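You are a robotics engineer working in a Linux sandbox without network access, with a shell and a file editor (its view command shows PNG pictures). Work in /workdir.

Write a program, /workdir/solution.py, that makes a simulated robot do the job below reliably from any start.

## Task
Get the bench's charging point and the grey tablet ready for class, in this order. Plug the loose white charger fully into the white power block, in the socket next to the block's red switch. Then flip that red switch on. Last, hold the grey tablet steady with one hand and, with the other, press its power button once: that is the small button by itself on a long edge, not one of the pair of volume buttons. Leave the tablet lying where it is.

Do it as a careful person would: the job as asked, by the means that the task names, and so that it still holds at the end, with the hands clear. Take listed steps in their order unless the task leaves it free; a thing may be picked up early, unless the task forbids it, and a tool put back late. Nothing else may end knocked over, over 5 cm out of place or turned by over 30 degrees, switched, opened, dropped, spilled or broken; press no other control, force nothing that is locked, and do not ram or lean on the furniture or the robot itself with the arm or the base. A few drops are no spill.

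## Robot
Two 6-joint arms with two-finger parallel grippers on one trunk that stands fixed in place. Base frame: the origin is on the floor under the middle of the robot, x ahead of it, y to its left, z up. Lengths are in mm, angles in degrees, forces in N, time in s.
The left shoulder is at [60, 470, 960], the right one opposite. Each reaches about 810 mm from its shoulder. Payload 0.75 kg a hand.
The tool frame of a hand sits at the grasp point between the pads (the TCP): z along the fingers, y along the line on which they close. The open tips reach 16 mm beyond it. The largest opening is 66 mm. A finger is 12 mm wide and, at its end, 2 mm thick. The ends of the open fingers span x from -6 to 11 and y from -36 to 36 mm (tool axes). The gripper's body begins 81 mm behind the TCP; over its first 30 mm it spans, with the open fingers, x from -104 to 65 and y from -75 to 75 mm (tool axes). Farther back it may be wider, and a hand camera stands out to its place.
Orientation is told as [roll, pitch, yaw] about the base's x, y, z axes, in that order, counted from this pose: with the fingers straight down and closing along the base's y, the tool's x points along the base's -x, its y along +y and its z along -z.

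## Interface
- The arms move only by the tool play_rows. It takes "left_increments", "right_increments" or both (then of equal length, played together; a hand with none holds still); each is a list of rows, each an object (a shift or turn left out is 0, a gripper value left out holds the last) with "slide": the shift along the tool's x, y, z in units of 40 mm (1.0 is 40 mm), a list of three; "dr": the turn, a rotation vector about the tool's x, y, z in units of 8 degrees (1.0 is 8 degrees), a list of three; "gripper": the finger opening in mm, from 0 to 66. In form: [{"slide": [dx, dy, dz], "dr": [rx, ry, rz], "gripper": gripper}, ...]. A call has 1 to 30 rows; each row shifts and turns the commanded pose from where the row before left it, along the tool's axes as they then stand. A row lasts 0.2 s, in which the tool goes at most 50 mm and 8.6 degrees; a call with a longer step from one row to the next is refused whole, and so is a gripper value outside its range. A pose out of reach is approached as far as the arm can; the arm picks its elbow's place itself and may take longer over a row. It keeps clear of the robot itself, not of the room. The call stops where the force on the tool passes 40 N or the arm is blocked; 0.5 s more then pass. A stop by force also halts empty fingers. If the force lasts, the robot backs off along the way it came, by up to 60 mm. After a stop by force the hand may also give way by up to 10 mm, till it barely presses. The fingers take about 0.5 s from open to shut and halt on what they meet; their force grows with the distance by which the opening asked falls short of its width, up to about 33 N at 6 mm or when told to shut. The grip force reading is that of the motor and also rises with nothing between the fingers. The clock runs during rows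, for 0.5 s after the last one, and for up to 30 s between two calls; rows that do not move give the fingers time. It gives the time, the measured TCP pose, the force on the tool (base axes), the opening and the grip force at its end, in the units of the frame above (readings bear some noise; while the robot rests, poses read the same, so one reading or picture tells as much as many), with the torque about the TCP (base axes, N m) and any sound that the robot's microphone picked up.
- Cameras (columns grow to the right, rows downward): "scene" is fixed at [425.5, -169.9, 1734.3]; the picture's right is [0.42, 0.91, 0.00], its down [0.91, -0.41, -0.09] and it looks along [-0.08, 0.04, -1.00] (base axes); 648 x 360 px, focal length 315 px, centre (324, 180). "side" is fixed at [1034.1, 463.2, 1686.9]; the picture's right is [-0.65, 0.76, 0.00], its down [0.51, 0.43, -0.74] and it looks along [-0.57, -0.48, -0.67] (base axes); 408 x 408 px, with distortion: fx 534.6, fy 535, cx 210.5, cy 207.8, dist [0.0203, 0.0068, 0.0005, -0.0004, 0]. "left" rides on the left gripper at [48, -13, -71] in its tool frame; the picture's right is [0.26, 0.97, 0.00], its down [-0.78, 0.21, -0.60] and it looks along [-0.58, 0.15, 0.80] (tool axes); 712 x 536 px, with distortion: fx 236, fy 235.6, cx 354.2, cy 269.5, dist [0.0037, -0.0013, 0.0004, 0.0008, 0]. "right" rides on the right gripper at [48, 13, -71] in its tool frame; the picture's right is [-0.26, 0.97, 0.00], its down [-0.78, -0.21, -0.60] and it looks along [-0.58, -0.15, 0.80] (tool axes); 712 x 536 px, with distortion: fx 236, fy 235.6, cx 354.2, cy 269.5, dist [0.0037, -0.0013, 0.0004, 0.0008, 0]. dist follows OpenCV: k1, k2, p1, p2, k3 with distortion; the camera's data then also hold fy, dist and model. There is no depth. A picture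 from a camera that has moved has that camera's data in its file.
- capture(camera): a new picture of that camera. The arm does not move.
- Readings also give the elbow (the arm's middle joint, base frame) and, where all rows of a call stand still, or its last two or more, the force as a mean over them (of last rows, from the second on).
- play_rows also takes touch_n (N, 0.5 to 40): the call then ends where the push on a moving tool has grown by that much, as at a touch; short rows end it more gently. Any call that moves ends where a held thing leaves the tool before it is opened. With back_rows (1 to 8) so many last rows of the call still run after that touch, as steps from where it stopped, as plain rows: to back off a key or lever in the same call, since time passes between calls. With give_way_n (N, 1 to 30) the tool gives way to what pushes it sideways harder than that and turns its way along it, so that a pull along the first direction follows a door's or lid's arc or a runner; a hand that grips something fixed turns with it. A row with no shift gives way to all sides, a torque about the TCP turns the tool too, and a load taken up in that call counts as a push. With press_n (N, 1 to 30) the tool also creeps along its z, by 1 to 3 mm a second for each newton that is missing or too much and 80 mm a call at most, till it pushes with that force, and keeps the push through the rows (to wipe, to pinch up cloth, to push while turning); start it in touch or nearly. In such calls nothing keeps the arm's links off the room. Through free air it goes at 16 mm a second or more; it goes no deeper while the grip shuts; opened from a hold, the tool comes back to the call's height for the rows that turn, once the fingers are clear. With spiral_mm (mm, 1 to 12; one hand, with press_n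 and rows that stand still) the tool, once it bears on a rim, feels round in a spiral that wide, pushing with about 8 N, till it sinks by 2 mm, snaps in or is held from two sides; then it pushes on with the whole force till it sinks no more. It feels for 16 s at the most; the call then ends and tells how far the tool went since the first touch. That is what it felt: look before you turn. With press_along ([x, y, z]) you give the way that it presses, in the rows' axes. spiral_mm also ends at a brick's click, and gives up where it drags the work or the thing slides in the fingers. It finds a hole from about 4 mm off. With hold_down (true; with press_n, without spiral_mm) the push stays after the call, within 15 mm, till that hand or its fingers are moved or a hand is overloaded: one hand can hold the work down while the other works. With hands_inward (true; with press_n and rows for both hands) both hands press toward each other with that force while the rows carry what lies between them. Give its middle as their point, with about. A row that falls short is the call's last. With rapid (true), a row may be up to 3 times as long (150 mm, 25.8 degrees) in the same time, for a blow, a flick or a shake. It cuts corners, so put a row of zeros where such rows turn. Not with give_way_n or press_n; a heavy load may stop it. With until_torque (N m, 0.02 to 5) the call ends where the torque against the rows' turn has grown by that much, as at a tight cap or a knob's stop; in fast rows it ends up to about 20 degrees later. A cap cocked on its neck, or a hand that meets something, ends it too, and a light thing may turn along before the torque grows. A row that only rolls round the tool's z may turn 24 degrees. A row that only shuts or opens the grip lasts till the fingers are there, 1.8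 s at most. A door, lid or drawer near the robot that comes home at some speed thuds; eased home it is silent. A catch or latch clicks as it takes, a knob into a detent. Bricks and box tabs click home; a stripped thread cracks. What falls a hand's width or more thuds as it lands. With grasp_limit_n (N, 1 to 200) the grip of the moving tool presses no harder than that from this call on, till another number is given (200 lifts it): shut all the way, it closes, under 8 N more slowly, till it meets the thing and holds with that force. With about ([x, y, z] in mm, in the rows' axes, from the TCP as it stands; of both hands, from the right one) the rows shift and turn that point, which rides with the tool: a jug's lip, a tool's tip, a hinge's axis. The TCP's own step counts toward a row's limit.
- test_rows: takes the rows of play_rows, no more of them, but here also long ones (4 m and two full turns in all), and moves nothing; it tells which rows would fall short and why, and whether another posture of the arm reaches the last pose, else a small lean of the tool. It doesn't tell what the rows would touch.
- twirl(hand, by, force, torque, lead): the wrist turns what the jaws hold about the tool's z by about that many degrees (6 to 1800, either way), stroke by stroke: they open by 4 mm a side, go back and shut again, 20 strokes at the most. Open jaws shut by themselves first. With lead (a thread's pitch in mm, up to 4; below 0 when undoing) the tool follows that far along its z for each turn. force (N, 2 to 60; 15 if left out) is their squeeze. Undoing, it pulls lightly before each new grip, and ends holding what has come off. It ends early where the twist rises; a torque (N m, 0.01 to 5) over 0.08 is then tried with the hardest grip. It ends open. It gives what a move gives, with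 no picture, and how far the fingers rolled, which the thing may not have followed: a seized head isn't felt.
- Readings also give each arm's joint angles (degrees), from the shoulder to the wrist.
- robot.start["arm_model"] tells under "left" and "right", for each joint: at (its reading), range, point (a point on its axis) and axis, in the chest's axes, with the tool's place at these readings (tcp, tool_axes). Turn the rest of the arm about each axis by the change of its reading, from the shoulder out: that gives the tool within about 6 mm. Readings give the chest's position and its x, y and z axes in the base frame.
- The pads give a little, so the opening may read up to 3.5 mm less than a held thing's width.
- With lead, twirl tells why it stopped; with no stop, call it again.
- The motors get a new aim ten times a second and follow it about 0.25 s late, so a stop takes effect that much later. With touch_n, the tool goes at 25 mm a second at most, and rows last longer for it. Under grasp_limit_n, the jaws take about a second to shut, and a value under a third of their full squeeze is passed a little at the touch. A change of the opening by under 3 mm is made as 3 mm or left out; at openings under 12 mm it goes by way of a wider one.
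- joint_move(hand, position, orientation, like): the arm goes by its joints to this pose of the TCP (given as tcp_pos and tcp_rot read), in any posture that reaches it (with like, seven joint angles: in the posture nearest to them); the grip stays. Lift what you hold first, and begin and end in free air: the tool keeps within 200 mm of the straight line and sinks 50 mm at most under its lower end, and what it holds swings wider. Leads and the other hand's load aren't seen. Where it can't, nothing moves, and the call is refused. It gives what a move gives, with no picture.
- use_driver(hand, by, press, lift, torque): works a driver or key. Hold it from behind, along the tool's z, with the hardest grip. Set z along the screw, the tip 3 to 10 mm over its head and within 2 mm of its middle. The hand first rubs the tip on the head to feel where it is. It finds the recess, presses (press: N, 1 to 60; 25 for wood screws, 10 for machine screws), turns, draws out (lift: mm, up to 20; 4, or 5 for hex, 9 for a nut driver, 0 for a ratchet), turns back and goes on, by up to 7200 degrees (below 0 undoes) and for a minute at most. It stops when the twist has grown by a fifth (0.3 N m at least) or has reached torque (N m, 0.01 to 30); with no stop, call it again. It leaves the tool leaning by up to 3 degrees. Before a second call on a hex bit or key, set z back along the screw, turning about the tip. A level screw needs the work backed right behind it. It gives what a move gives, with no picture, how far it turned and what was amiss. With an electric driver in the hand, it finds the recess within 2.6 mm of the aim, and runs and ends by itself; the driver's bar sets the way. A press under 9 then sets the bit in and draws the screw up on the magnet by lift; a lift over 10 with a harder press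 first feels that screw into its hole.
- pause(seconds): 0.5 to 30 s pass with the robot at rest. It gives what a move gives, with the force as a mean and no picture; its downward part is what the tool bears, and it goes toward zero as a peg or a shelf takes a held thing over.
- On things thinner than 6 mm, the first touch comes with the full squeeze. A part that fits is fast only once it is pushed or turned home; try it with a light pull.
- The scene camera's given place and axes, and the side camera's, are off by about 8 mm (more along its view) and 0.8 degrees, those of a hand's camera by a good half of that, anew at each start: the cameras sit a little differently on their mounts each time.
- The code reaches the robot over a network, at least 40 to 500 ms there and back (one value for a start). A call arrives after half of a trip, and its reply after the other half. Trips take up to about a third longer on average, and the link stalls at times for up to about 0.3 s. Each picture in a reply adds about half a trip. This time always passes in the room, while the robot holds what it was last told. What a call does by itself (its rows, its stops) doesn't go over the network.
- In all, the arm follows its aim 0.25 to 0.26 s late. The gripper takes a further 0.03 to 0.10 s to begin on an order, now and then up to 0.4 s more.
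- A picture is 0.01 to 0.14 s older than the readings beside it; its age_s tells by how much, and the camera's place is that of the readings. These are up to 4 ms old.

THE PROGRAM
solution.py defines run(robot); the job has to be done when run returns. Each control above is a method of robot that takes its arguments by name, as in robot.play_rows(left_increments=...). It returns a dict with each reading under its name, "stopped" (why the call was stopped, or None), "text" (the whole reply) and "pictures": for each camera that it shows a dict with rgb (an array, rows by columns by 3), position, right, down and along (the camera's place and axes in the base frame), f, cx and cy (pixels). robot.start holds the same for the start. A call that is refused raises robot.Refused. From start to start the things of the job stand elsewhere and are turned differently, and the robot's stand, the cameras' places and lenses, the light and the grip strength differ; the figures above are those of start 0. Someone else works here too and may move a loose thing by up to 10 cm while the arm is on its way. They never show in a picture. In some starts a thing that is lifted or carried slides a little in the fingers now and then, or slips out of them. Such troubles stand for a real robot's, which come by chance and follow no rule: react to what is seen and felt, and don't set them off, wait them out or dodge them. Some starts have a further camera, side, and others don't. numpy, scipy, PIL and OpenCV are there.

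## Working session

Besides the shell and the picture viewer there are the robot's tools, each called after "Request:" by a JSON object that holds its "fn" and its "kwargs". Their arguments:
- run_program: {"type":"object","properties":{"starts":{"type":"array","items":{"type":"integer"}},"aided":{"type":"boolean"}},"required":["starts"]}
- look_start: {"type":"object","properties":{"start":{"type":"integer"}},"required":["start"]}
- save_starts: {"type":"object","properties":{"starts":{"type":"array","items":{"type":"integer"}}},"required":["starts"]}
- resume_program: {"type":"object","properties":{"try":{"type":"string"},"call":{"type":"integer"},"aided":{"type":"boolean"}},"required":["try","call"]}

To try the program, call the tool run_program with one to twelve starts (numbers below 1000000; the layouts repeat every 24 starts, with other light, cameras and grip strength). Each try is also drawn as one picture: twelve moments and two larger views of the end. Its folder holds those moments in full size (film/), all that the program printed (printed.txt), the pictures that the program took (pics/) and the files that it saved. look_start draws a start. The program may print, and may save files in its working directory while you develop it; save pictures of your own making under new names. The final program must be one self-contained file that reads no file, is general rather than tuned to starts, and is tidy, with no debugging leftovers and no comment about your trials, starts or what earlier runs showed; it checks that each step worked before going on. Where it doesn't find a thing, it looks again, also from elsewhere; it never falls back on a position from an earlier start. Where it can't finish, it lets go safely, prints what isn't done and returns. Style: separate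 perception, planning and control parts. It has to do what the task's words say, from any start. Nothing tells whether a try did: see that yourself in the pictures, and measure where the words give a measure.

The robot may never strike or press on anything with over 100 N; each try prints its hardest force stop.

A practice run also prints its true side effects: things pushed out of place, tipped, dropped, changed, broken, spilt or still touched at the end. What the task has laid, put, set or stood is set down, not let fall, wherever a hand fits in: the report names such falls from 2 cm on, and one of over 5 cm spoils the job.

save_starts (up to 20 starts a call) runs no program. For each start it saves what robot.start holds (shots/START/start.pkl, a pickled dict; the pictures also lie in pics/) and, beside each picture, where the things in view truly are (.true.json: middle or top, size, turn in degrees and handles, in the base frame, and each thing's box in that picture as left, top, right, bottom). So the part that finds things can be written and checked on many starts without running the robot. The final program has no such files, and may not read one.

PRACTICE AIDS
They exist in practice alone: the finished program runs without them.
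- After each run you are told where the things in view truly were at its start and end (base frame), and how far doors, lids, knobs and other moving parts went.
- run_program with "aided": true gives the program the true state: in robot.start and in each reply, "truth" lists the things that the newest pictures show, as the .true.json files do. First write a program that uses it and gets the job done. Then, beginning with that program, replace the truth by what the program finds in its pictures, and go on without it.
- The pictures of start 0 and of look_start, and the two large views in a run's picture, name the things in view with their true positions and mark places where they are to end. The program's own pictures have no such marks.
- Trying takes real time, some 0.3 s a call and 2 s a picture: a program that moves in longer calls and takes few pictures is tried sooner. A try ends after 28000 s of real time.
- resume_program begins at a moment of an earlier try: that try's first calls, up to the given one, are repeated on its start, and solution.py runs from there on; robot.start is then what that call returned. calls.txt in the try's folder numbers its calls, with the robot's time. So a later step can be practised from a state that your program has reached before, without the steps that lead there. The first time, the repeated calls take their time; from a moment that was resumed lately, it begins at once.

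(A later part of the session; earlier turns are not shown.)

```bash
cd /workdir; ls; ls src dev | head -100; wc -l src/*.py; cat dev/mk.sh; cat dev/e29.py; cat dev/e5.py
```

```text
__pycache__
dev
pics
runs
shots
solution.py
src
start0
dev:
a.png
b.png
base.py
base2.py
brief.sh
common.py
e1.py
e10.py
e11.py
e12.py
e13.py
e14.py
e15.py
e16.py
e17.py
e18.py
e19.py
e2.py
e20.py
e21.py
e22.py
e23.py
e24.py
e25.py
e26.py
e27.py
e28.py
e29.py
e3.py
e4.py
e5.py
e6.py
e7.py
e8.py
e9.py
ends.py
fingerfit.py
fol.py
kin.py
last.py
lib.py
mk.sh
mkres.py
mont.py
rec.py
show.py
src_030
src_037
src_047
t1.py
t10.py
t11.py
t12.py
t13.py
t14.py
t15.py
t16.py
t17.py
t18.py
t19.py
t2.py
t20.py
t21.py
t22.py
t23.py
t24.py
t25.py
t26.py
t3.py
t30.py
t31.py
t32.py
t33.py
t34.py
t35.py
t36.py
t37.py
t38.py
t39.py
t4.py
t40.py
t41.py
t42.py
t43.py
t44.py
t45.py
t5.py
t6.py
t7.py
t8.py
t9.py
vis0.py
zoom.py

src:
a_geometry.py
b_view.py
c_models.py
d_find.py
   70 src/a_geometry.py
  217 src/b_view.py
  106 src/c_models.py
  174 src/d_find.py
  285 src/m_plan.py
  200 src/p_control.py
  429 src/r_job.py
 1481 total
#!/bin/bash
cd /workdir; cat src/[a-y]_*.py dev/rec.py dev/$1 > solution.py; python3 -m py_compile solution.py
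def run(robot):
    global HOLD_LEAN
    robot=Rec(robot); job=revive(robot); robot.capture(camera='scene'); HOLD_LEAN=40.
    t=[t for t in LOG[-1][1]['truth'] if t['name']=='tablet' and t['centre'][1]<300][0]; job.tablet=frame([*t['centre'][:2],715.])
    job.left.offsets.doubt*=5; job.left.mount_support=0.55
    try:
        for rnd in range(2):
            arm,holder,button=job.find_button(); lit=screen_is_lit(arm.look(),job.tablet); lying=job.tablet
            arm.park(); held=job.hold_tablet(holder,button); job.tablet=tipped(lying)
            for r in range(3):
                press=plan_press(arm.kinematics,job.tablet,button,holder.pose)
                view=lambda z: with_point_at(hand_axes(heading(job.tablet[:3,1])-10,24),TIP_UPPER,place(job.tablet,[button+5,-76,z]))
                arm.travel(backed(view(-6),35,60),within=10.); arm.grip(OPEN)
                job.sight_button(arm,holder,button,[job.tablet],[7,7,5,2,2,3])
                arm.move(view(40),stride=20.,within=6.); job.sight_button(arm,holder,button,[job.tablet],[2.5,2.5,2.5,1,1,1]); arm.grip(0)
                press=plan_press(arm.kinematics,job.tablet,button,holder.pose)
                for k in range(6 if r<2 else 4):
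                    gap=job.line_up(arm,press,0.)
                    if gap is None: note('TAP none'); continue
                    arm.heard,holder.heard=[],[]; before=place(inv(job.tablet)@arm.pose,TIP_UPPER)-gap*-press.way
                    steps=[*np.linspace(0,gap+1,int(gap/1.1)+2)[1:],*(gap+np.array(PROFILES[k%2])),gap+2,0,-1]
                    arm.jab(press.turns,steps)
                    now=screen_is_lit(holder.look(),held)
                    note('TAP',k%2,'lit' if lit else 'dark',before.round(1),round(place(inv(job.tablet)@arm.pose,TIP_UPPER)[2],1),now!=lit,len(arm.heard+holder.heard)); lit=now
                arm.move(backed(arm.pose,20,45),stride=15.)
            t=robot.truth.get('tablet',{}); note('RESULT',t.get('centre'),t.get('yaw'))
            job.clear_hands()
    except Trouble as t: print('TROUBLE',t)
    finally: dump()
PROFILES=[[2,3,4,5,6,7,7],[2.8,5,7,7]]

_run=run
def run(robot):
    robot=Rec(robot)
    try: _run(robot)
    except Trouble as t: note('TROUBLE',t); print('TROUBLE',t)
    finally: dump()
_look=Arm.look
def _l(self,*a,**k):
    v=_look(self,*a,**k); tag('look',hand=self.hand,pose=v.pose,tool=self.pose,opening=self.opening); return v
Arm.look=_l
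_fit=fit_model
def fit_model(view,model,prior,sigma,*a,**k):
    f=_fit(view,model,prior,sigma,*a,**k); tag('fit',model=model.__qualname__.split('.')[0],prior=prior,sigma=sigma,fit=tuple(f),view=view.pose); return f
```

```bash
cd /workdir; cat src/r_job.py
```

```text
# ======================================================================================
# The job
# ======================================================================================

Kind = namedtuple("Kind", "name spot measure distance lean")
BLOCK = Kind("power block", spot_block, measure_block, 190.0, 15.0)
CHARGER = Kind("charger", spot_charger, measure_charger, 190.0, 10.0)
TABLET = Kind("grey tablet", spot_tablet, measure_tablet, 230.0, 20.0)
HOLD_LEAN = 28.0
DEPTHS = ((5.0, 0.0), (7.0, 1.3), (9.0, -1.3))


class Job:
    def __init__(self, robot):
        self.robot = robot
        self.right, self.left = Arm(robot, "right"), Arm(robot, "left")
        self.overview = self.block = self.charger = self.tablet = self.hold = None
        self.yaw = self.sway = 0.0

    # ---- Finding things ----

    def sightings(self, kind, arm):
        """Rough poses of a thing: from the fixed cameras, then from the hand at several places."""
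        arm.park()
        cameras = [camera for camera in ("scene", "side") if camera in self.robot.start["pictures"]]
        views = [View(self.robot.capture(camera=camera)["pictures"][camera]) for camera in cameras]
        self.overview = views[0]
        for rank in zip_longest(*(kind.spot(view) for view in views)):
            yield from (pose for pose in rank if pose is not None)
        side = np.sign(arm.kinematics.shoulder[1])
        for x, y in ((360, 120), (560, 260), (340, -60), (520, 60), (360, 320)):
            lookout = plan_view(arm.kinematics, np.array([x, side * y, BENCH]), 340.0)
            if lookout is not None:
                arm.travel(lookout)
                yield from kind.spot(arm.look())

    def inspect(self, kind, arm, rough, yaw=None):
        """Measure a thing from above, at or near a rough pose; gives the fit and its view, or None."""
        for _ in range(3):
            middle = rough[:3, 3]
            tool = plan_view(arm.kinematics, middle, kind.distance, yaw, kind.lean)
            if tool is None:
                return None
            arm.grip(OPEN)
            arm.travel(tool)
            view = arm.look(calibrate=True)
            near = [pose for pose in kind.spot(view) if norm(pose[:2, 3] - middle[:2]) < 150]
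            near = [pose for pose in near if self.may_be(kind, pose)]
            fit = next(filter(None, (kind.measure(view, pose) for pose in near[:2] + [rough])), None)
            rough = fit.pose if fit else near[0] if near else rough
            if norm(rough[:2, 3] - middle[:2]) < (45 if fit else 20):
                return fit and (fit, view)
        return None

    def may_be(self, kind, pose):
        """Parts of the block are as white as the charger."""
        if kind is not CHARGER:
            return True
        x, y, _ = place(inv(self.block), pose[:3, 3])
        return not (-135 < x < 150 and abs(y) < 55)

    def find(self, kind, arm, last=None):
        """Find a thing, first where it was last seen, and measure it from near by."""
        tried = []
        for rough in chain([] if last is None else [last], self.sightings(kind, arm)):
            if self.may_be(kind, rough) and sum(norm(rough[:2, 3] - spot) < 40 for spot in tried) < 2:
                tried.append(rough[:2, 3])
                found = self.inspect(kind, arm, rough)
                if found:
                    return found[0]
        raise Trouble(f"the {kind.name} was not found")

    # ---- Plugging in ----

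    def plug_in(self):
        arm = self.right
        self.left.park()
        self.block = levelled(arm.learn(self.find(BLOCK, arm), BENCH + BLOCK_HEIGHT))
        # The lead has to leave toward the middle of the bench, or it would double back under the charger.
        self.yaw = 90.0 * np.sign(place(inv(self.block), arm.kinematics.shoulder)[1])
        for _ in range(6):
            if self.pick_charger(arm) and self.insert_charger(arm):
                return
        raise Trouble("the charger would not go in")

    def pick_charger(self, arm):
        """Take the charger; false where it was not where it had been seen."""
        fit = self.find(CHARGER, arm, self.charger)
        self.charger = levelled(arm.learn(fit, BENCH - PIN_TIPS[2]))
        grasp = plan_grasp(arm.kinematics, self.charger)
        note('grasp',grasp is not None and (heading(grasp[:3,1]),-np.degrees(np.arcsin(grasp[2,0]))),self.charger[:3,3],heading(self.charger[:3,0]),fit.support,arm.offsets.values) #D
        if grasp is None:
            raise Trouble("the charger is out of reach")
        arm.travel(backed(self.charger @ grasp, 65, 15), BENCH + 165)
        for distance, doubt in ((25, [7, 7, 5, 1.5, 1.5, 4]), (0, [3, 3, 3, 1, 1, 2]), (0, [2, 2, 2, 1, 1, 1.5]),
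                                (0, [2, 2, 2, 1, 1, 1.5]), (0, [2, 2, 2, 1, 1, 1.5])):
            fit = fit_model(arm.look(), charger_model, self.charger, doubt)
            note('  approach',round(fit.support,2),fit.seen,step_between(self.charger,fit.pose),step_between(fit.pose @ grasp, arm.pose)) #D
            if fit.support < (0.6 if distance else 0.45):
                arm.move(backed(arm.pose, 40, 20), stride=15.0)
                return False
            self.charger = levelled(arm.learn(fit, BENCH - PIN_TIPS[2]) if distance else fit.pose)
            miss = step_between(self.charger @ grasp, arm.pose)
            if abs(miss[1]) < 1.2 and norm(miss[:3]) < 3.5:
                break
            arm.move(backed(self.charger @ grasp, distance), stride=12.0, within=4.0 if distance else 1.5)
        return self.lift_charger(arm)

    def lift_charger(self, arm):
        """Shut the fingers round the charger and raise it a little; false where it did not come along."""
        self.hold = inv(arm.pose) @ self.charger
        arm.grip(0)
        say(arm,'shut') #D
        arm.move(shifted(arm.pose, 25 * Z), stride=12.0)
        return self.track_charger(arm, arm.look(), [2, 0.7, 2, 0.5, 2, 0.5])

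    def track_charger(self, arm, view, doubt=(1, 0.7, 1, 0.5, 1, 0.5)):
        """Measure how the charger lies between the fingers; false where it is not there."""
        if arm.opening < 20:
            return False
        prior = arm.pose @ squared(self.hold)
        steady = fit_model(view, charger_model, prior, doubt)
        slid = fit_model(view, charger_model, shifted(prior, -6 * Z), [8, 0.7, 11, 0.5, 10, 0.5])
        fit = slid if slid.support > steady.support + 0.08 else steady
        note('  hold',round(steady.support,2),round(slid.support,2),step_between(prior,fit.pose),inv(inv(arm.pose)@fit.pose)[:3]@np.r_[PADS,1],step_between(levelled(fit.pose),fit.pose)[3:],self.robot.truth.get('charger',{}).get('tilt')) #D
        if fit.support > 0.4:
            self.hold = inv(arm.pose) @ fit.pose
        return True

    def grasp_will_do(self, arm):
        """The hand has to lean well over for its camera to see the pins, and to reach a far socket."""
        sway, best = (plan_sway(arm.kinematics, self.block, self.yaw, tool) for tool in (inv(self.hold), side_grasp()))
        distance, angle = gap(inv(self.hold), side_grasp())
        return sway is not None and sway < (best or 0) + 2.5 and distance < 20 and angle < 23

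    def shift_grasp(self, arm):
        """Stand the charger on the bench, where the loosened fingers keep it upright, and lean the hand over."""
        rest = plan_rest(arm.kinematics, self.overview, self.block, self.yaw, inv(self.hold))
        if rest is None:
            raise Trouble("there is no place to stand the charger")
        arm.travel(shifted(rest @ inv(self.hold), 30 * Z), arm.pose[2, 3] + 60, within=5.0)
        for height in (8, -3):
            if not self.track_charger(arm, arm.look()):
                return False
            arm.move(shifted(rest @ inv(self.hold), height * Z), stride=5.0, within=2.0 if height > 0 else None)
            say(arm,'rest') #D
        self.charger = arm.pose @ self.hold
        note('  stands',self.charger[:3,3],step_between(rest,self.charger)) #D
        self.charger = levelled(self.charger)
        arm.grip(2 * CHARGER_HALF[1] + 9)
        arm.look() #D
        note(self.robot.truth.get('charger')) #D
        arm.move(*pivoting(arm.pose, self.charger @ side_grasp(), PADS), within=2.5)
        arm.look() #D
        note(self.robot.truth.get('charger')) #D
        return self.lift_charger(arm)

    def over_socket(self, arm, height):
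        """The tool's pose that has the held charger's pins this high above the holes."""
        self.sway = plan_sway(arm.kinematics, self.block, self.yaw, inv(self.hold), self.sway)
        if self.sway is None:
            raise Trouble("the socket is out of reach")
        return shifted(entry_pose(self.block, self.yaw, self.sway) @ inv(self.hold), height * self.block[:3, 2])

    def sight_socket(self, arm, doubt=(2.5, 2.5, 2.5, 1, 1, 1)):
        """Measure the held charger and the block in one picture; gives the pins' tips and the twist."""
        view = arm.look()
        if not self.track_charger(arm, view):
            raise Trouble("the charger slipped out")
        charger = arm.pose @ self.hold
        view.blockers.append(charger_solid(charger))
        fit = fit_model(view, block_model(), self.block, doubt)
        if fit.support > 0.55:
            self.block = fit.pose
        entry = entry_pose(self.block, self.yaw, self.sway)
        note('  socket',round(fit.support,2),fit.seen,place(inv(self.block) @ charger, PIN_TIPS),step_between(entry, charger)[3:],self.sway,arm.joints[1:3]) #D
        return place(inv(self.block) @ charger, PIN_TIPS), gap(entry, charger)[1]

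    def carry_charger(self, arm):
        """Bring the held charger over the socket; false where it is lost on the way."""
        for _ in range(2):
            if not (self.grasp_will_do(arm) or self.shift_grasp(arm)):
                return False
        self.sway = 0.0
        above = self.over_socket(arm, 38)
        arm.rise(above[2, 3])
        arm.reach(above, stride=25.0, within=8.0)
        self.sight_socket(arm, [8, 8, 8, 2, 2, 3])
        return True

    def enter_holes(self, arm):
        """Steer the pins into the holes by sight and feel; false where they stand on the plate."""
        arm.move(self.over_socket(arm, 14), stride=8.0, within=3.0)
        allowance = np.zeros(3)
        for attempt in range(5):
            for _ in range(5):
                tips, twist = self.sight_socket(arm)
                if norm(tips[:2] - allowance[:2]) < 1.0 and 1.5 < tips[2] < 7 and twist < 1.8:
                    break
                arm.move(shifted(self.over_socket(arm, 4), self.block[:3, :3] @ allowance), stride=8.0, within=1.2)
            arm.follow(arm.path_through([shifted(self.over_socket(arm, -5), self.block[:3, :3] @ allowance)], 3.0))
            say(arm,'down') #D
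            tips, _ = self.sight_socket(arm)
            note(self.robot.truth.get('charger')) #D
            # Pins that stand on the plate are at its height, which settles their distance from the camera.
            ray = tips - place(inv(self.block) @ arm.pose, arm.mount[:3, 3])
            miss = tips - ray * np.clip(tips[2], -2.5, 0) / ray[2]
            note('  miss',miss,allowance) #D
            if norm(miss[:2]) > 2.0 and tips[2] > -4.5 and attempt < 2:
                allowance[:2] = np.clip(allowance[:2] - 0.7 * miss[:2], -4, 4)
                arm.move(shifted(arm.pose, 6 * Z), stride=6.0)
                continue
            arm.bear_down(12.0, 2.0, wrist=0.3, spiral_mm=4.0)
            say(arm,'press') #D
            tips, _ = self.sight_socket(arm)
            note(self.robot.truth.get('charger')) #D
            if "snap" in arm.heard or (tips[2] < -4.5 and norm(tips[:2]) < 8):
                return True
            arm.move(shifted(arm.pose, 8 * Z), stride=6.0)
        return False

    def insert_charger(self, arm):
        """Carry the held charger to the socket and push it home; false where it has to be taken anew."""
        if not self.carry_charger(arm):
            return False
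        arm.heard = []
        if not self.enter_holes(arm):
            raise Trouble("the pins did not find the holes")
        if self.sway == 0:
            arm.push_until_snap([])
        arm.grip(OPEN)
        arm.move(backed(arm.pose, 45, 10), stride=12.0)
        seat = frame(SEATED_HEIGHT * Z, turn(Z, self.yaw))
        for pushes in range(3):
            proud = self.charger_stands_proud(arm, seat)
            if "snap" in arm.heard:
                return True
            viewpoint = arm.pose
            self.push_home(arm, proud)
            arm.grip(OPEN)
            arm.travel(viewpoint, BENCH + 160)
        raise Trouble("the charger did not go fully in")

    def charger_stands_proud(self, arm, seat):
        """How far the charger in the socket is from being fully in."""
        view = arm.look()
        charger = fit_model(view, charger_model, self.block @ shifted(seat, 2 * Z), [2, 2, 4, 3, 2, 1])
        view.blockers.append(charger_solid(charger.pose))
        block = fit_model(view, block_model(), self.block, [2.5, 2.5, 2.5, 1, 1, 1])
        if block.support > 0.55:
            self.block = block.pose
        note('  proud',round(charger.support,2),round(block.support,2),step_between(self.block@seat,charger.pose),self.robot.truth.get('charger')) #D
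        return place(inv(self.block), charger.pose[:3, 3])[2] - SEATED_HEIGHT

    def push_home(self, arm, proud):
        """Push the charger down from its top with the shut fingertips."""
        top = place(self.block, (SEATED_HEIGHT + CHARGER_HALF[2] + max(proud, 0)) * Z)
        tool = plan_poke(arm.kinematics, top, TIP_LOWER, heading(top - arm.kinematics.shoulder), 25.0)
        arm.rise(BENCH + 160)
        arm.grip(0)
        arm.travel(shifted(tool, 12 * Z), BENCH + 160, within=2.0)
        arm.follow(arm.path_through([shifted(tool, -2 * Z)], 5.0))
        say(arm,'ontop') #D
        arm.push_until_snap(np.array([[-4, 0, 0], [8, 0, 0], [-4, -6, 0], [0, 12, 0]]) @ self.block[:3, :3].T)
        arm.rise(BENCH + 160)

    # ---- Switching on ----

    def switch_on(self):
        arm = self.right
        end = ROCKER_PIVOT + turn(Y, -ROCKER_TILT) @ (ROCKER_HALF * [1, 0, 1] - 5 * X)
        for _ in range(2):
            spot = place(self.block, end)
            tool = plan_poke(arm.kinematics, spot, TIP_LOWER, heading(spot - arm.kinematics.shoulder), 15.0)
            if tool is None:
                raise Trouble("the switch is out of reach")
            arm.rise(BENCH + 150)
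            arm.grip(0)
            for height, doubt in ((45, 7), (18, 3)):
                arm.travel(with_point_at(tool[:3, :3], TIP_LOWER, place(self.block, end) + height * Z),
                           BENCH + (150 if height > 20 else 0), within=3.0)
                fit = fit_model(arm.look(), rocker_model(-ROCKER_TILT), self.block, [doubt] * 3 + [1, 1, 1.5])
                note('  rocker',round(fit.support,2),fit.seen,step_between(self.block,fit.pose)) #D
                if fit.support > 0.7:
                    self.block = fit.pose
            start = with_point_at(tool[:3, :3], TIP_LOWER, place(self.block, end) + 6 * Z)
            for depth in (13, 19, 26, 34):
                arm.move(start, stride=8.0, within=2.0)
                heard = arm.tap(start, -(6 + depth) * Z, 6.0, dwell=3)
                say(arm,'tap%d'%depth) #D
                if heard:
                    break
            if self.switch_is_on(arm):
                return
        raise Trouble("the switch did not flip")

    def switch_is_on(self, arm):
        """Look at the rocker from the side."""
        arm.rise(BENCH + 150)
        arm.grip(OPEN)
        tool = plan_view(arm.kinematics, place(self.block, -30 * X), 150.0, heading(self.block[:3, 1]), 30.0)
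        arm.travel(tool, BENCH + 150)
        view = arm.look()
        view.blockers.append(charger_solid(self.block @ frame(SEATED_HEIGHT * Z, turn(Z, 90))))
        rough = max((fit_model(view, block_model(tilt), self.block, [6, 6, 6, 1.5, 1.5, 2])
                     for tilt in (-ROCKER_TILT, ROCKER_TILT)), key=lambda fit: fit.support)
        off, on = (fit_model(view, rocker_model(tilt), rough.pose, [1, 1, 1, 0.5, 0.5, 0.5]).support
                   for tilt in (-ROCKER_TILT, ROCKER_TILT))
        note('  switch',round(rough.support,2),off,on,self.robot.truth.get('power block switch',{}).get('now')) #D
        self.block = rough.pose
        return on > off

    # ---- Pressing the power button ----

    def press_power(self):
        was_lit = None
        for _ in range(4):
            presser, holder, button = self.find_button()
            lit = screen_is_lit(presser.look(), self.tablet)
            was_lit = lit if was_lit is None else was_lit
            if lit != was_lit:
                return
            presser.park()
            held = self.hold_tablet(holder, button)
            if held is not None and self.press_button(presser, holder, button,
                                                      lambda: screen_is_lit(holder.look(), held) != was_lit):
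                return
            self.clear_hands()
        raise Trouble("the power button was not pressed")

    def find_button(self):
        """Find the tablet and its power button; gives the arm on the button's side, the other arm and its place."""
        for presser, holder in ((self.right, self.left), (self.left, self.right)) * 2:
            fit = self.find(TABLET, presser, self.tablet)
            self.tablet = levelled(presser.learn(fit, BENCH + TABLET_HEIGHT))
            if place(inv(self.tablet), presser.kinematics.shoulder)[1] > 0:
                self.tablet = self.tablet @ frame(rotation=turn(Z, 180))
            for distance, lean in ((170.0, 30.0), (210.0, 35.0)):
                edge = place(self.tablet, -TABLET_HALF[1] * Y)
                tool = plan_view(presser.kinematics, edge, distance, heading(self.tablet[:3, 1]), lean)
                if tool is not None:
                    presser.travel(tool)
                    view = presser.look()
                    fit = measure_tablet(view, self.tablet)
                    button = fit and find_power_button(view, fit.pose)
                    note('  button',fit and (round(fit.support,2),fit.seen,step_between(self.tablet,fit.pose)),button) #D
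                    if button is not None:
                        self.tablet = levelled(presser.learn(fit, BENCH + TABLET_HEIGHT))
                        return presser, holder, button
            presser.park()
        raise Trouble("the power button was not found")

    def hold_tablet(self, arm, button):
        """Hold the tablet down across from the button; gives its pose as this arm sees it, or None."""
        found = self.inspect(TABLET, arm, self.tablet, heading(-self.tablet[:3, 1]))
        if not found:
            return None
        tablet = levelled(arm.learn(found[0], BENCH + TABLET_HEIGHT))
        if tablet[:3, 0] @ self.tablet[:3, 0] < 0:
            tablet = tablet @ frame(rotation=turn(Z, 180))
        tool = plan_poke(arm.kinematics, place(tablet, [0.45 * button, 57.0, 0.0]), TIP_LOWER,
                         heading(-tablet[:3, 1]), HOLD_LEAN, swings=range(-45, 46, 15), sways=(0,))
        if tool is None:
            raise Trouble("the tablet is out of reach")
        tool = inv(tablet) @ tool
        arm.reach(shifted(tablet @ tool, 45 * Z), within=5.0)
        fit = fit_model(arm.look(), tablet_model, tablet, [4, 4, 4, 1, 1, 1.5])
        note('  holdfit',round(fit.support,2),fit.seen,step_between(tablet,fit.pose),arm.offsets.values,heading(-tool[:3,0]),np.degrees(np.arccos(-tool[2,2]))) #D
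        if fit.support < 0.6:
            return None
        tablet = levelled(arm.learn(fit, BENCH + TABLET_HEIGHT))
        tool = tablet @ tool
        arm.grip(36.0)
        arm.move(shifted(tool, 12 * Z), stride=12.0, within=2.5)
        arm.follow(arm.path_through([shifted(tool, 2 * Z)], 4.0))
        say(arm,'touch'+str(arm.pose[:3,3]-tool[:3,3])) #D
        stopped = arm.bear_down(13.0, 3.0, hold_down=True)
        say(arm,'hold'+str(arm.pose[:3,3]-tool[:3,3])) #D
        return tipped(tablet) if not stopped and abs(arm.pose[2, 3] - tool[2, 3] + 2) < 6 else None

    def sight_button(self, arm, holder, button, guesses, doubt):
        """Measure the held tablet and its button, starting from some guesses; false where it is not seen."""
        view = arm.look()
        view.blockers += finger_solids(holder.pose, holder.opening)
        fit = max((fit_model(view, together(tablet_model, button_model(button)), guess, doubt) for guess in guesses),
                  key=lambda fit: fit.support)
        note('  near',round(fit.support,2),fit.seen,step_between(self.tablet,fit.pose),np.degrees(fit.pose[2,:2]),fit.spread,self.robot.truth.get('grey tablet power button',{}).get('centre')) #D
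        if fit.support > 0.6:
            self.tablet = fit.pose
        return fit.support > 0.6

    def line_up(self, arm, press, height):
        """Bring the fingertips to rest where their stroke will meet the button; gives its length, or None.

        They always come from above, as the shoulder sticks in small moves.
        """
        allowance = np.zeros(3)
        for _ in range(10):
            start = self.tablet @ shifted(press.tool, allowance + height * Z - 5 * press.way)
            arm.move(shifted(start, 12 * Z), stride=12.0)
            arm.move(start, stride=4.0)
            arm.relax()
            off = place(inv(self.tablet) @ arm.pose, TIP_UPPER) - place(press.tool, TIP_UPPER) - height * Z
            miss = off - off[1] * press.way
            note('  line',off,miss) #D
            if abs(miss[2]) < press.leeway and abs(miss[0]) < 3.0 and off[1] < -2:
                return -off[1]
            allowance -= 0.25 * (off + 5 * press.way)
        return None

    def press_button(self, arm, holder, button, answered):
        """Tap the button until the screen has answered; false where it has not."""
        return False

    def clear_hands(self):
        for arm in (self.left, self.right):
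            arm.rise(BENCH + 100)
        for arm in (self.left, self.right):
            arm.park()


def run(robot):
    job = Job(robot)
    job.plug_in()
    job.switch_on()
    job.press_power()
    job.clear_hands()
```

```bash
cd /workdir; cat src/m_plan.py src/p_control.py
```

```text
# ======================================================================================
# Planning
# ======================================================================================

GIVE, AIM, UPRIGHT = 0.7, -4.5, 7
# A press has the tool's pose at the button and its way for each mm inward (both in the tablet's axes),
# the joints' turns for each mm, and how far its height may be off.
Press = namedtuple("Press", "tool turns way leeway")


class Kinematics:
    """One arm's joints, from the model that the robot hands over at the start."""

    JOINTS = [0, 1, 3, 4, 5, 6]

    def __init__(self, start, hand):
        model = start["arm_model"][hand]
        chest = frame(start["chest position"], np.array(start["chest axes"]).T)
        self.zero = np.array(model["at"])[self.JOINTS]
        self.limits = np.array(model["range"])[self.JOINTS]
        self.points = place(chest, np.array(model["point"])[self.JOINTS])
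        axes = unit(np.array(model["axis"])[self.JOINTS] @ chest[:3, :3].T)
        self.axes, self.crosses = axes, np.cross(np.eye(3), axes[:, None])
        self.tool = chest @ frame(model["tcp"], Rotation.from_matrix(np.array(model["tool_axes"]).T).as_matrix())
        self.shoulder = self.points[1]

    def links(self, joints):
        """For each joint, how far all that follows it has moved from its place at the start."""
        moved, links = np.eye(4), []
        for angle, cross, point in zip(np.radians(joints - self.zero), self.crosses, self.points):
            rotation = np.eye(3) + np.sin(angle) * cross + (1 - np.cos(angle)) * cross @ cross
            moved = moved @ frame(point - rotation @ point, rotation)
            links.append(moved)
        return np.array(links)

    def forward(self, joints):
        return self.links(joints)[-1] @ self.tool

    def solve(self, pose, joints):
        """The joint angles near the given ones that reach the pose, or None."""
        joints, lever = np.array(joints, float), 200.0
        for _ in range(40):
            links = self.links(joints)
            tool = links[-1] @ self.tool
            twist = Rotation.from_matrix(pose[:3, :3] @ tool[:3, :3].T).as_rotvec()
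            error = np.r_[pose[:3, 3] - tool[:3, 3], lever * twist]
            if norm(error) < 0.02:
                return joints
            axes = np.einsum("nij,nj->ni", links[:, :3, :3], self.axes)
            points = np.einsum("nij,nj->ni", links[:, :3, :3], self.points) + links[:, :3, 3]
            slopes = np.hstack([np.cross(axes, tool[:3, 3] - points), lever * axes]).T
            change = np.degrees(np.linalg.solve(slopes.T @ slopes + 9 * np.eye(6), slopes.T @ error))
            joints += change * min(1.0, 15.0 / np.abs(change).max())
        return None

    def margin(self, joints):
        """Degrees left to the nearest joint limit, a straight elbow or a straight wrist."""
        if joints is None:
            return -1.0
        return min((joints - self.limits[:, 0]).min(), (self.limits[:, 1] - joints).min(),
                   joints[2] - 16.0, joints[4] - 8.0)

    def posture(self, pose):
        """The joint angles at a pose, with the elbow up and the forearm not rolled over."""
        wrist = place(pose, [0, 0, -200.0]) - self.shoulder
        joints = np.array([heading(wrist) * np.sign(self.axes[0, 2]), 35.0, 75.0, 0.0, 70.0, 0.0])
        twist = inv(self.forward(joints)) @ pose
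        joints[5] = heading(twist[:3, 0]) * np.sign(self.axes[5] @ self.tool[:3, 2])
        joints = self.solve(pose, joints)
        if joints is not None:
            joints[5] = (joints[5] + 180) % 360 - 180
        return joints


class JointOffsets:
    """How far the joints truly stand from their readings, learnt from things that are seen to stand level."""

    def __init__(self, kinematics):
        self.kinematics = kinematics
        self.values = np.zeros(6)
        self.doubt = np.diag(np.array([1.0, 0.5, 0.8, 3.0, 2.0, 2.5]) ** 2)

    def learn(self, readings, relative, spread, height):
        """Take in the pose of a level thing relative to the tool, with its spread and its known height."""
        def miss(values):
            pose = self.kinematics.forward(readings + values) @ relative
            return np.r_[np.degrees(pose[2, :2]), pose[2, 3] - height]

        error = miss(self.values)
        slopes = np.column_stack([(miss(self.values + 0.01 * axis) - error) / 0.01 for axis in np.eye(6)])
        noise = np.diag((1.5 * spread[[4, 3, 2]]) ** 2 + np.array([0.5, 0.5, 5.0]) ** 2)
        gain = self.doubt @ slopes.T @ inv(slopes @ self.doubt @ slopes.T + noise)
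        self.values = self.values - gain @ error
        self.doubt = self.doubt - gain @ slopes @ self.doubt


def hand_axes(yaw, lean=0.0):
    """Fingers down and leaning toward the yaw direction, with the camera behind and below them."""
    return turn(Z, yaw) @ turn(Y, -lean) @ FINGERS_DOWN


def route(kinematics, joints, target, stride):
    """Joint angles, one set a row, that take the tool along a straight line to the target, or None."""
    start = kinematics.forward(joints)
    distance, angle = gap(start, target)
    goal = kinematics.solve(target, joints) if angle < 20 and distance < 120 else kinematics.posture(target)
    if goal is None:
        return None
    count = int(max(distance / stride, angle / 6.0, np.abs(goal - joints).max() / 7.0)) + 1
    path = []
    for share in np.arange(1, count + 1) / count:
        blend = joints + share * (goal - joints)
        pose = kinematics.forward(blend)
        pose[:3, 3] = start[:3, 3] + share * (target[:3, 3] - start[:3, 3])
        solved = kinematics.solve(pose, blend)
        path.append(solved if kinematics.margin(solved) > -4 and np.abs(solved - blend).max() < 45 else blend)
    return path


# The open hand's bulk in the tool's axes, as balls (middle and radius).
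HAND = np.array([(x, y, 16, 2) for x in (-6, 11) for y in (-36, 36)] + [(0, y, -50, 22) for y in (-48, 48)]
                + [(x, y, -96, 18) for x in (-25, 25) for y in (-62, 62)] + [(48, y, -71, 24) for y in (-13, 13)]
                + [(-80, y, -100, 30) for y in (-12, 12)] + [(0, 0, z, 50) for z in (-150, -200)], float)
# The same bulk, more roughly, for keeping the two hands apart.
HAND_BALLS = np.array([(-80.0, 0, -100, 32), (0, -50, -96, 34), (0, 0, -96, 34), (0, 50, -96, 34), (0, 0, -150, 45)])
OPEN = 66.0
PADS = np.array([3.3, 0.0, 10.0])
TIP_LOWER, TIP_UPPER = FINGER_TIP * [1, 0, 1]
STAND_FRONT, STAND_TOP = 185.0, 835.0


def hand_clearance(tool, floor):
    """How far the hand stays above a level and from the robot's stand."""
    points = place(tool, HAND[:, :3])
    to_stand = norm(np.maximum(points[:, ::2] - [STAND_FRONT, STAND_TOP], 0), axis=1)
    return (np.minimum(points[:, 2] - floor, to_stand) - HAND[:, 3]).min()


def hand_gap(tool, other):
    centres, radii = HAND_BALLS[:, :3], HAND_BALLS[:, 3]
    return (norm(place(tool, centres)[:, None] - place(other, centres), axis=2) - radii - radii[:, None]).min()


def with_point_at(axes, point, where):
    """The tool pose with these axes that brings a point of the hand to a place."""
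    return frame(where - axes @ point, axes)


def backed(tool, distance, rise=0.0):
    return shifted(tool @ frame([0, 0, -distance]), rise * Z)


def best_of(options):
    """The plan with the highest merit among (merit, plan) pairs, or None."""
    return max(options, key=lambda option: option[0], default=(0, None))[1]


def ease(kinematics, poses):
    """The smallest joint margin over some poses."""
    return min(kinematics.margin(kinematics.posture(pose)) for pose in poses)


def plan_view(kinematics, point, distance, yaw=None, lean=10.0):
    """A tool pose, as near to the wished yaw and lean as can be, whose camera sees a point from a distance."""
    outward = heading(point - kinematics.shoulder)
    options = []
    for swing, extra in product((0, -20, 20, -40, 40), (0, 10, 20, 30)):
        axes = hand_axes((outward if yaw is None else yaw) + swing, lean + extra)
        tool = with_point_at(axes, np.array([48.0, 0, -71]) + distance * unit([-0.16, 0, 1]), point)
        margin = ease(kinematics, [tool])
        if margin > 0 and hand_clearance(tool, BENCH + 80) > 15:
            options.append((min(margin, 8) - 0.1 * (abs(swing) + extra), tool))
    return best_of(options)


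def pivoting(start, end, point):
    """Poses from one to the other, between which a point of the hand keeps to a straight line."""
    twist = step_between(start, end)[3:]
    count = int(norm(twist) / 7) + 1
    return [with_point_at(start[:3, :3] @ turn(twist, share), point,
                          (1 - share) * place(start, point) + share * place(end, point))
            for share in np.arange(1, count + 1) / count]


def side_grasp(lean=40.0, skew=0.0):
    """The tool's pose on the charger, with the pads on its broad sides and the camera away from the lead."""
    return with_point_at(hand_axes(180 + skew, lean), PADS, -4 * Z)


def squared(hold):
    """The charger's pose in the hand once the pads lie flat on two of its faces."""
    across = hold[:3, np.abs(hold[1, :3]).argmax()]
    twist = np.cross(across * np.sign(across[1]), Y)
    return frame(hold[:3, 3] * [1, 0, 1], turn(unit(twist), np.degrees(np.arcsin(norm(twist)))) @ hold[:3, :3])


def entry_pose(block, yaw, sway):
    """The charger with its pins' tips at the holes, leaning toward the switch's end of the block."""
    return block @ frame(rotation=turn(Y, -sway) @ turn(Z, yaw)) @ frame(-PIN_TIPS)


def plan_sway(kinematics, block, yaw, tool, least=0.0):
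    """The least lean of the held charger with which the arm has reach to spare at the socket, or None."""
    for sway in np.arange(least, 10.1, 1.0):
        entry = entry_pose(block, yaw, sway) @ tool
        if ease(kinematics, [shifted(entry, -13 * Z), shifted(entry, 35 * Z)]) > 4.5:
            return sway
    return None


def plan_grasp(kinematics, charger):
    """The tool's pose on the charger with which to take it, or None."""
    options = []
    for lean, skew in product(range(-40, 45, 5), (0, -7, 7, -14, 14)):
        pick = charger @ side_grasp(lean, skew)
        clearance = min(hand_clearance(pose, BENCH) for pose in (pick, backed(pick, 65, 15)))
        margin = ease(kinematics, [pick, backed(pick, 65, 15), backed(pick, 0, 70)]) if clearance > 6 else -1.0
        if margin > 0:
            merit = min(margin, 8) + 0.4 * min(clearance, 20) + 0.1 * lean - 0.3 * abs(skew)
            options.append((merit, side_grasp(lean, skew)))
    return best_of(options)


def plan_rest(kinematics, overview, block, yaw, tool):
    """A free place beyond the block's end where the charger can stand while the hand shifts its grasp, or None."""
    points = place(block, list(product((-230, -260, -290), (-15, 10, 35, 60), [0])))
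    options = []
    for point, room in zip(points, free_room(overview, points)):
        rest = levelled(block) @ frame(rotation=turn(Z, yaw))
        rest[:3, 3] = point[0], point[1], BENCH - PIN_TIPS[2]
        margin = ease(kinematics, [rest @ tool, backed(rest @ tool, 0, 70), rest @ side_grasp()])
        if margin > 0:
            options.append((min(margin, 12) + 0.3 * min(room, 70), rest))
    return best_of(options)


def plan_poke(kinematics, point, tip, yaw, lean, swings=(0,), sways=(0, -8, 8, -16, 16), other_hand=None):
    """A tool pose that has a point of the fingertips at a place, with about this yaw and lean, or None."""
    options = []
    for extra, swing, sway in product((0, -4, 4, 8, 12), swings, sways):
        tool = with_point_at(turn(Z, yaw + swing) @ turn(X, sway) @ hand_axes(0, lean + extra), tip, point)
        room = 30.0 if other_hand is None else min(hand_gap(tool, other_hand), 30.0)
        margin = ease(kinematics, [tool, backed(tool, 0, 60)]) if room > 12 else -1.0
        if margin > 0:
            merit = min(margin, 12) + 0.3 * room - 0.4 * abs(extra) - 0.15 * abs(sway) - 0.1 * abs(swing)
            options.append((merit, tool))
    return best_of(options)


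def plan_stroke(kinematics, tool, inward):
    """The joints' turns that take the fingertips 1 mm inward, and the way that these then go.

    The wrist turns about as it will give under the push, so that the fingers do not skid. The shoulder
    and the elbow are left out, for their friction would make them bounce on a button.
    """
    joints = kinematics.posture(tool)
    tips = [[place(kinematics.forward(joints + side * axis), TIP_UPPER) for axis in np.eye(6)] for side in (0.5, -0.5)]
    slopes = np.subtract(*tips)
    turns = np.array([1.0, 0.0, 0.0, GIVE, GIVE, 0.0]) * (slopes @ inward)
    turns /= turns @ slopes @ inward
    return turns, turns @ slopes


def plan_press(kinematics, tablet, button, other_hand=None):
    """How to press a button on the tablet's -y edge with the shut fingers, or None.

    Where the reach allows, their narrow side stands parallel to the edge; then their height matters little.
    """
    for lean in range(UPRIGHT, 45, 3):
        spot = np.array([button, -TABLET_HALF[1] - 1.5, -6.0 if lean < 11 else AIM])
        options = []
        for sway in range(0, 41, 8):
            axes = levelled(tablet)[:3, :3] @ turn(X, lean) @ turn(Y, -sway) @ hand_axes(90)
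            tool = with_point_at(axes, TIP_UPPER, place(tablet, spot))
            margin = ease(kinematics, [tool, backed(tool, 0, 60)])
            if margin > 4 and (other_hand is None or hand_gap(tool, other_hand) > 12):
                options.append((min(margin, 9) - 0.1 * sway, tool))
        tool = best_of(options)
        if tool is not None:
            turns, way = plan_stroke(kinematics, tool, tablet[:3, 1])
            note('  presser',lean,tool[:3,2],other_hand is not None and hand_gap(tool,other_hand),way,turns,kinematics.posture(tool)) #D
            return Press(inv(tablet) @ tool, turns, way @ tablet[:3, :3], 1.8 if lean < 11 else 0.8)
    return None


# ======================================================================================
# Control
# ======================================================================================

class Trouble(Exception):
    """A step could not be done."""


class Arm:
    """One arm with its gripper and camera."""

    # Friction lets each joint rest this far to either side of its command.
    PLAY = np.array([0.15, 1.2, 0.4, 0.3, 0.35, 0.3])
    # The slack that is left when a stop has set the command to the measured pose.
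    SLACK_AFTER_STOP = np.array([0.0, 0.9, 0.0, 0.0, 0.0, 0.0])

    def __init__(self, robot, hand):
        self.robot, self.hand = robot, hand
        self.kinematics = Kinematics(robot.start, hand)
        self.offsets = JointOffsets(self.kinematics)
        self.slack, self.heard = np.zeros(6), []
        self.read(robot.start)
        self.stated_mount = self.mount = inv(self.pose) @ View(robot.start["pictures"][hand]).pose
        self.mount_support = 0.55

    def read(self, reply):
        self.reply = reply
        rotation = Rotation.from_euler("xyz", reply[self.hand + "_tcp_rot"], degrees=True).as_matrix()
        rough = np.array(reply[self.hand + "_joint angles"])[Kinematics.JOINTS]
        exact = self.kinematics.solve(frame(reply[self.hand + "_tcp_pos"], rotation @ FINGERS_DOWN), rough)
        self.joints = rough if exact is None else exact
        self.force = np.array(reply[self.hand + "_ft_force"])
        self.opening = reply[self.hand + "_width"]
        self.listen(reply)

    def listen(self, reply):
        self.heard += [sound.strip() for sound in (reply.get("heard") or "").split(",") if sound]

    @property
    def pose(self):
        """Where the tool truly is, as far as is known."""
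        return self.kinematics.forward(self.joints + self.offsets.values)

    def play(self, rows, **options):
        """Play any number of rows; gives the reason of a stop, or None."""
        for first in range(0, len(rows), 30):
            self.read(self.robot.play_rows(**{self.hand + "_increments": rows[first:first + 30]}, **options))
            if self.reply["stopped"]:
                self.slack = self.SLACK_AFTER_STOP
                break
        return self.reply["stopped"]

    @staticmethod
    def rows_through(poses):
        rows = []
        for start, end in zip(poses, poses[1:]):
            step = step_between(start, end)
            count = int(max(norm(step[:3]) / 45.0, norm(step[3:]) / 8.0)) + 1
            for done in range(count):
                slide = turn(step[3:], -done / count) @ step[:3]
                rows.append({"slide": (slide / count / 40).tolist(), "dr": (step[3:] / count / 8).tolist()})
        return rows

    def follow(self, path, **options):
        """Play a path of joint readings, with the commands leading each joint by its friction."""
        slack = self.slack
        aims = [self.joints + slack]
        for before, after in zip([self.joints] + path, path):
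            needed = np.clip(slack + 8 * (after - before), -self.PLAY, self.PLAY)
            if len(path) > 1 and np.abs(needed - slack).max() > 0.8:
                aims.append(before + needed)
            slack = needed
            aims.append(after + slack)
        limits = self.kinematics.limits
        aims = np.clip(aims, limits[:, 0] + 1, limits[:, 1] - 1)
        stopped = self.play(self.rows_through([self.kinematics.forward(aim) for aim in aims]), **options)
        if not stopped:
            self.slack = np.clip(aims[-1] - self.joints, -self.PLAY, self.PLAY)
        return stopped

    def path_through(self, targets, stride):
        path = [self.joints + self.offsets.values]
        for target in targets:
            stretch = route(self.kinematics, path[-1], target, stride)
            if stretch is None:
                raise Trouble(f"the {self.hand} hand cannot reach {target[:3, 3].round()}")
            path += stretch
        return [joints - self.offsets.values for joints in path[1:]]

    def move(self, *targets, stride=35.0, within=None):
        """Go through some poses; with a tolerance, correct until the readings are that near to the last.

        Gives false where the arm was stopped on its way.
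        """
        for _ in range(4):
            if self.follow(self.path_through(targets, stride)):
                return False
            targets = targets[-1:]
            distance, angle = gap(self.pose, targets[0])
            if within is None or (distance < within and angle < max(within, 0.8)):
                break
        return True

    def reach(self, target, **options):
        """Go to a pose through free air, where friction in a stretched arm may still trip a stop."""
        if not any(self.move(target, **options) for _ in range(3)):
            raise Trouble(f"the {self.hand} arm is blocked")

    def rise(self, height):
        """Go straight up until the tool is at least this high, drawing in where the reach is short."""
        inward = unit((self.kinematics.shoulder - self.pose[:3, 3]) * [1, 1, 0])
        lift = height - self.pose[2, 3]
        for draw in (0, 15, 30, 60) if lift > 3 else ():
            target = shifted(self.pose, lift * Z + draw * inward)
            if draw == 60 or ease(self.kinematics, [target]) > 0:
                return self.reach(target, stride=25.0)

    def travel(self, target, height=BENCH + 130, within=None):
        """Go to a pose, passing over the things on the bench."""
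        self.rise(height)
        above = shifted(target, max(height - target[2, 3], 0) * Z)
        if above[2, 3] > target[2, 3] + 3:
            self.reach(above)
        self.reach(target, within=within)

    def bear_down(self, force, seconds, shift=np.zeros(3), wrist=0.65, **options):
        """Creep down until the tool pushes with a force; the first second also shifts it.

        The shoulder and the wrist give, so the command has to swing about both, or the tool would skid.
        """
        axes, lever = self.pose[:3, :3], self.pose[:3, 3] - self.kinematics.shoulder
        direction = unit(unit(np.cross(np.cross(Z, lever), lever)) + wrist * (axes[2, 2] * axes[:, 2] - Z))
        aim = self.path_through([shifted(self.pose, 5 * direction)], 35.0)[-1]
        slack = np.clip(8 * (aim - self.joints), -self.PLAY, self.PLAY)
        rows = [{"slide": (shift @ axes / 200).tolist()}] * 5 + [{}] * round(seconds * 5 - 5)
        stopped = self.play(rows, press_n=force, press_along=(direction @ axes).tolist(), **options)
        if not stopped:
            self.slack = slack
        return stopped

    def ease_off(self):
        self.bear_down(1.0, 2.4)

    def push_until_snap(self, rocks):
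        """Push down, rocking the tool by these shifts until a snap is heard, then a little longer."""
        for shift in [np.zeros(3), *rocks]:
            where=self.pose[:3,3] #D
            stopped = self.bear_down(22.0, 3.0, shift)
            say(self,'push %s moved %s'%(shift,self.pose[:3,3]-where)) #D
            if stopped:
                return
            if "snap" in self.heard:
                break
        if not self.bear_down(22.0, 1.4):
            self.ease_off()

    def tap(self, start, shift, stride, dwell=1):
        """Push in from a pose and come straight back; gives the sounds heard."""
        self.heard = []
        deepest = shifted(start, shift)
        if self.follow(self.path_through([deepest] * (1 + dwell) + [start], stride)):
            self.move(start, stride=stride)
        return self.heard

    def relax(self):
        """Take the lead out of the commands, so that the joints neither creep nor jump on."""
        if not self.play(self.rows_through([self.kinematics.forward(self.joints + lead) for lead in (self.slack, 0)])):
            self.slack = np.zeros(6)

    def jab(self, turns, steps):
        """Turn the relaxed joints by these multiples of some angles, one a row."""
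        return self.play(self.rows_through([self.kinematics.forward(self.joints + step * turns) for step in (0, *steps)]))

    def grip(self, opening):
        if abs(opening - self.opening) > 1:
            self.play([{"gripper": float(opening)}, {}])

    def look(self, calibrate=False):
        """A picture from the hand; with calibrate, the open fingers in it tell where the camera really sits."""
        reply = self.robot.capture(camera=self.hand)
        self.listen(reply)
        view = View(reply["pictures"][self.hand], self.stated_mount)
        if calibrate and self.opening > OPEN - 1 and self.mount_support < 0.9:
            fit = fit_model(view, finger_model(self.opening), np.eye(4), [4, 4, 5, 0.4, 0.4, 0.4])
            if fit.support > self.mount_support:
                self.mount, self.mount_support = inv(fit.pose) @ self.stated_mount, fit.support
        view.pose, view.blockers = self.pose @ self.mount, finger_solids(self.pose, self.opening)
        return view

    def learn(self, fit, height):
        """Better the joint offsets from a thing just seen standing level; gives its corrected pose."""
        relative = inv(self.pose) @ fit.pose
        self.offsets.learn(self.joints, relative, fit.spread, height)
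        return self.pose @ relative

    def park(self):
        """Go to the arm's own side, out of the fixed cameras' sight of the bench."""
        self.travel(frame([330, 0.85 * self.kinematics.shoulder[1], BENCH + 270], hand_axes(0)))
```

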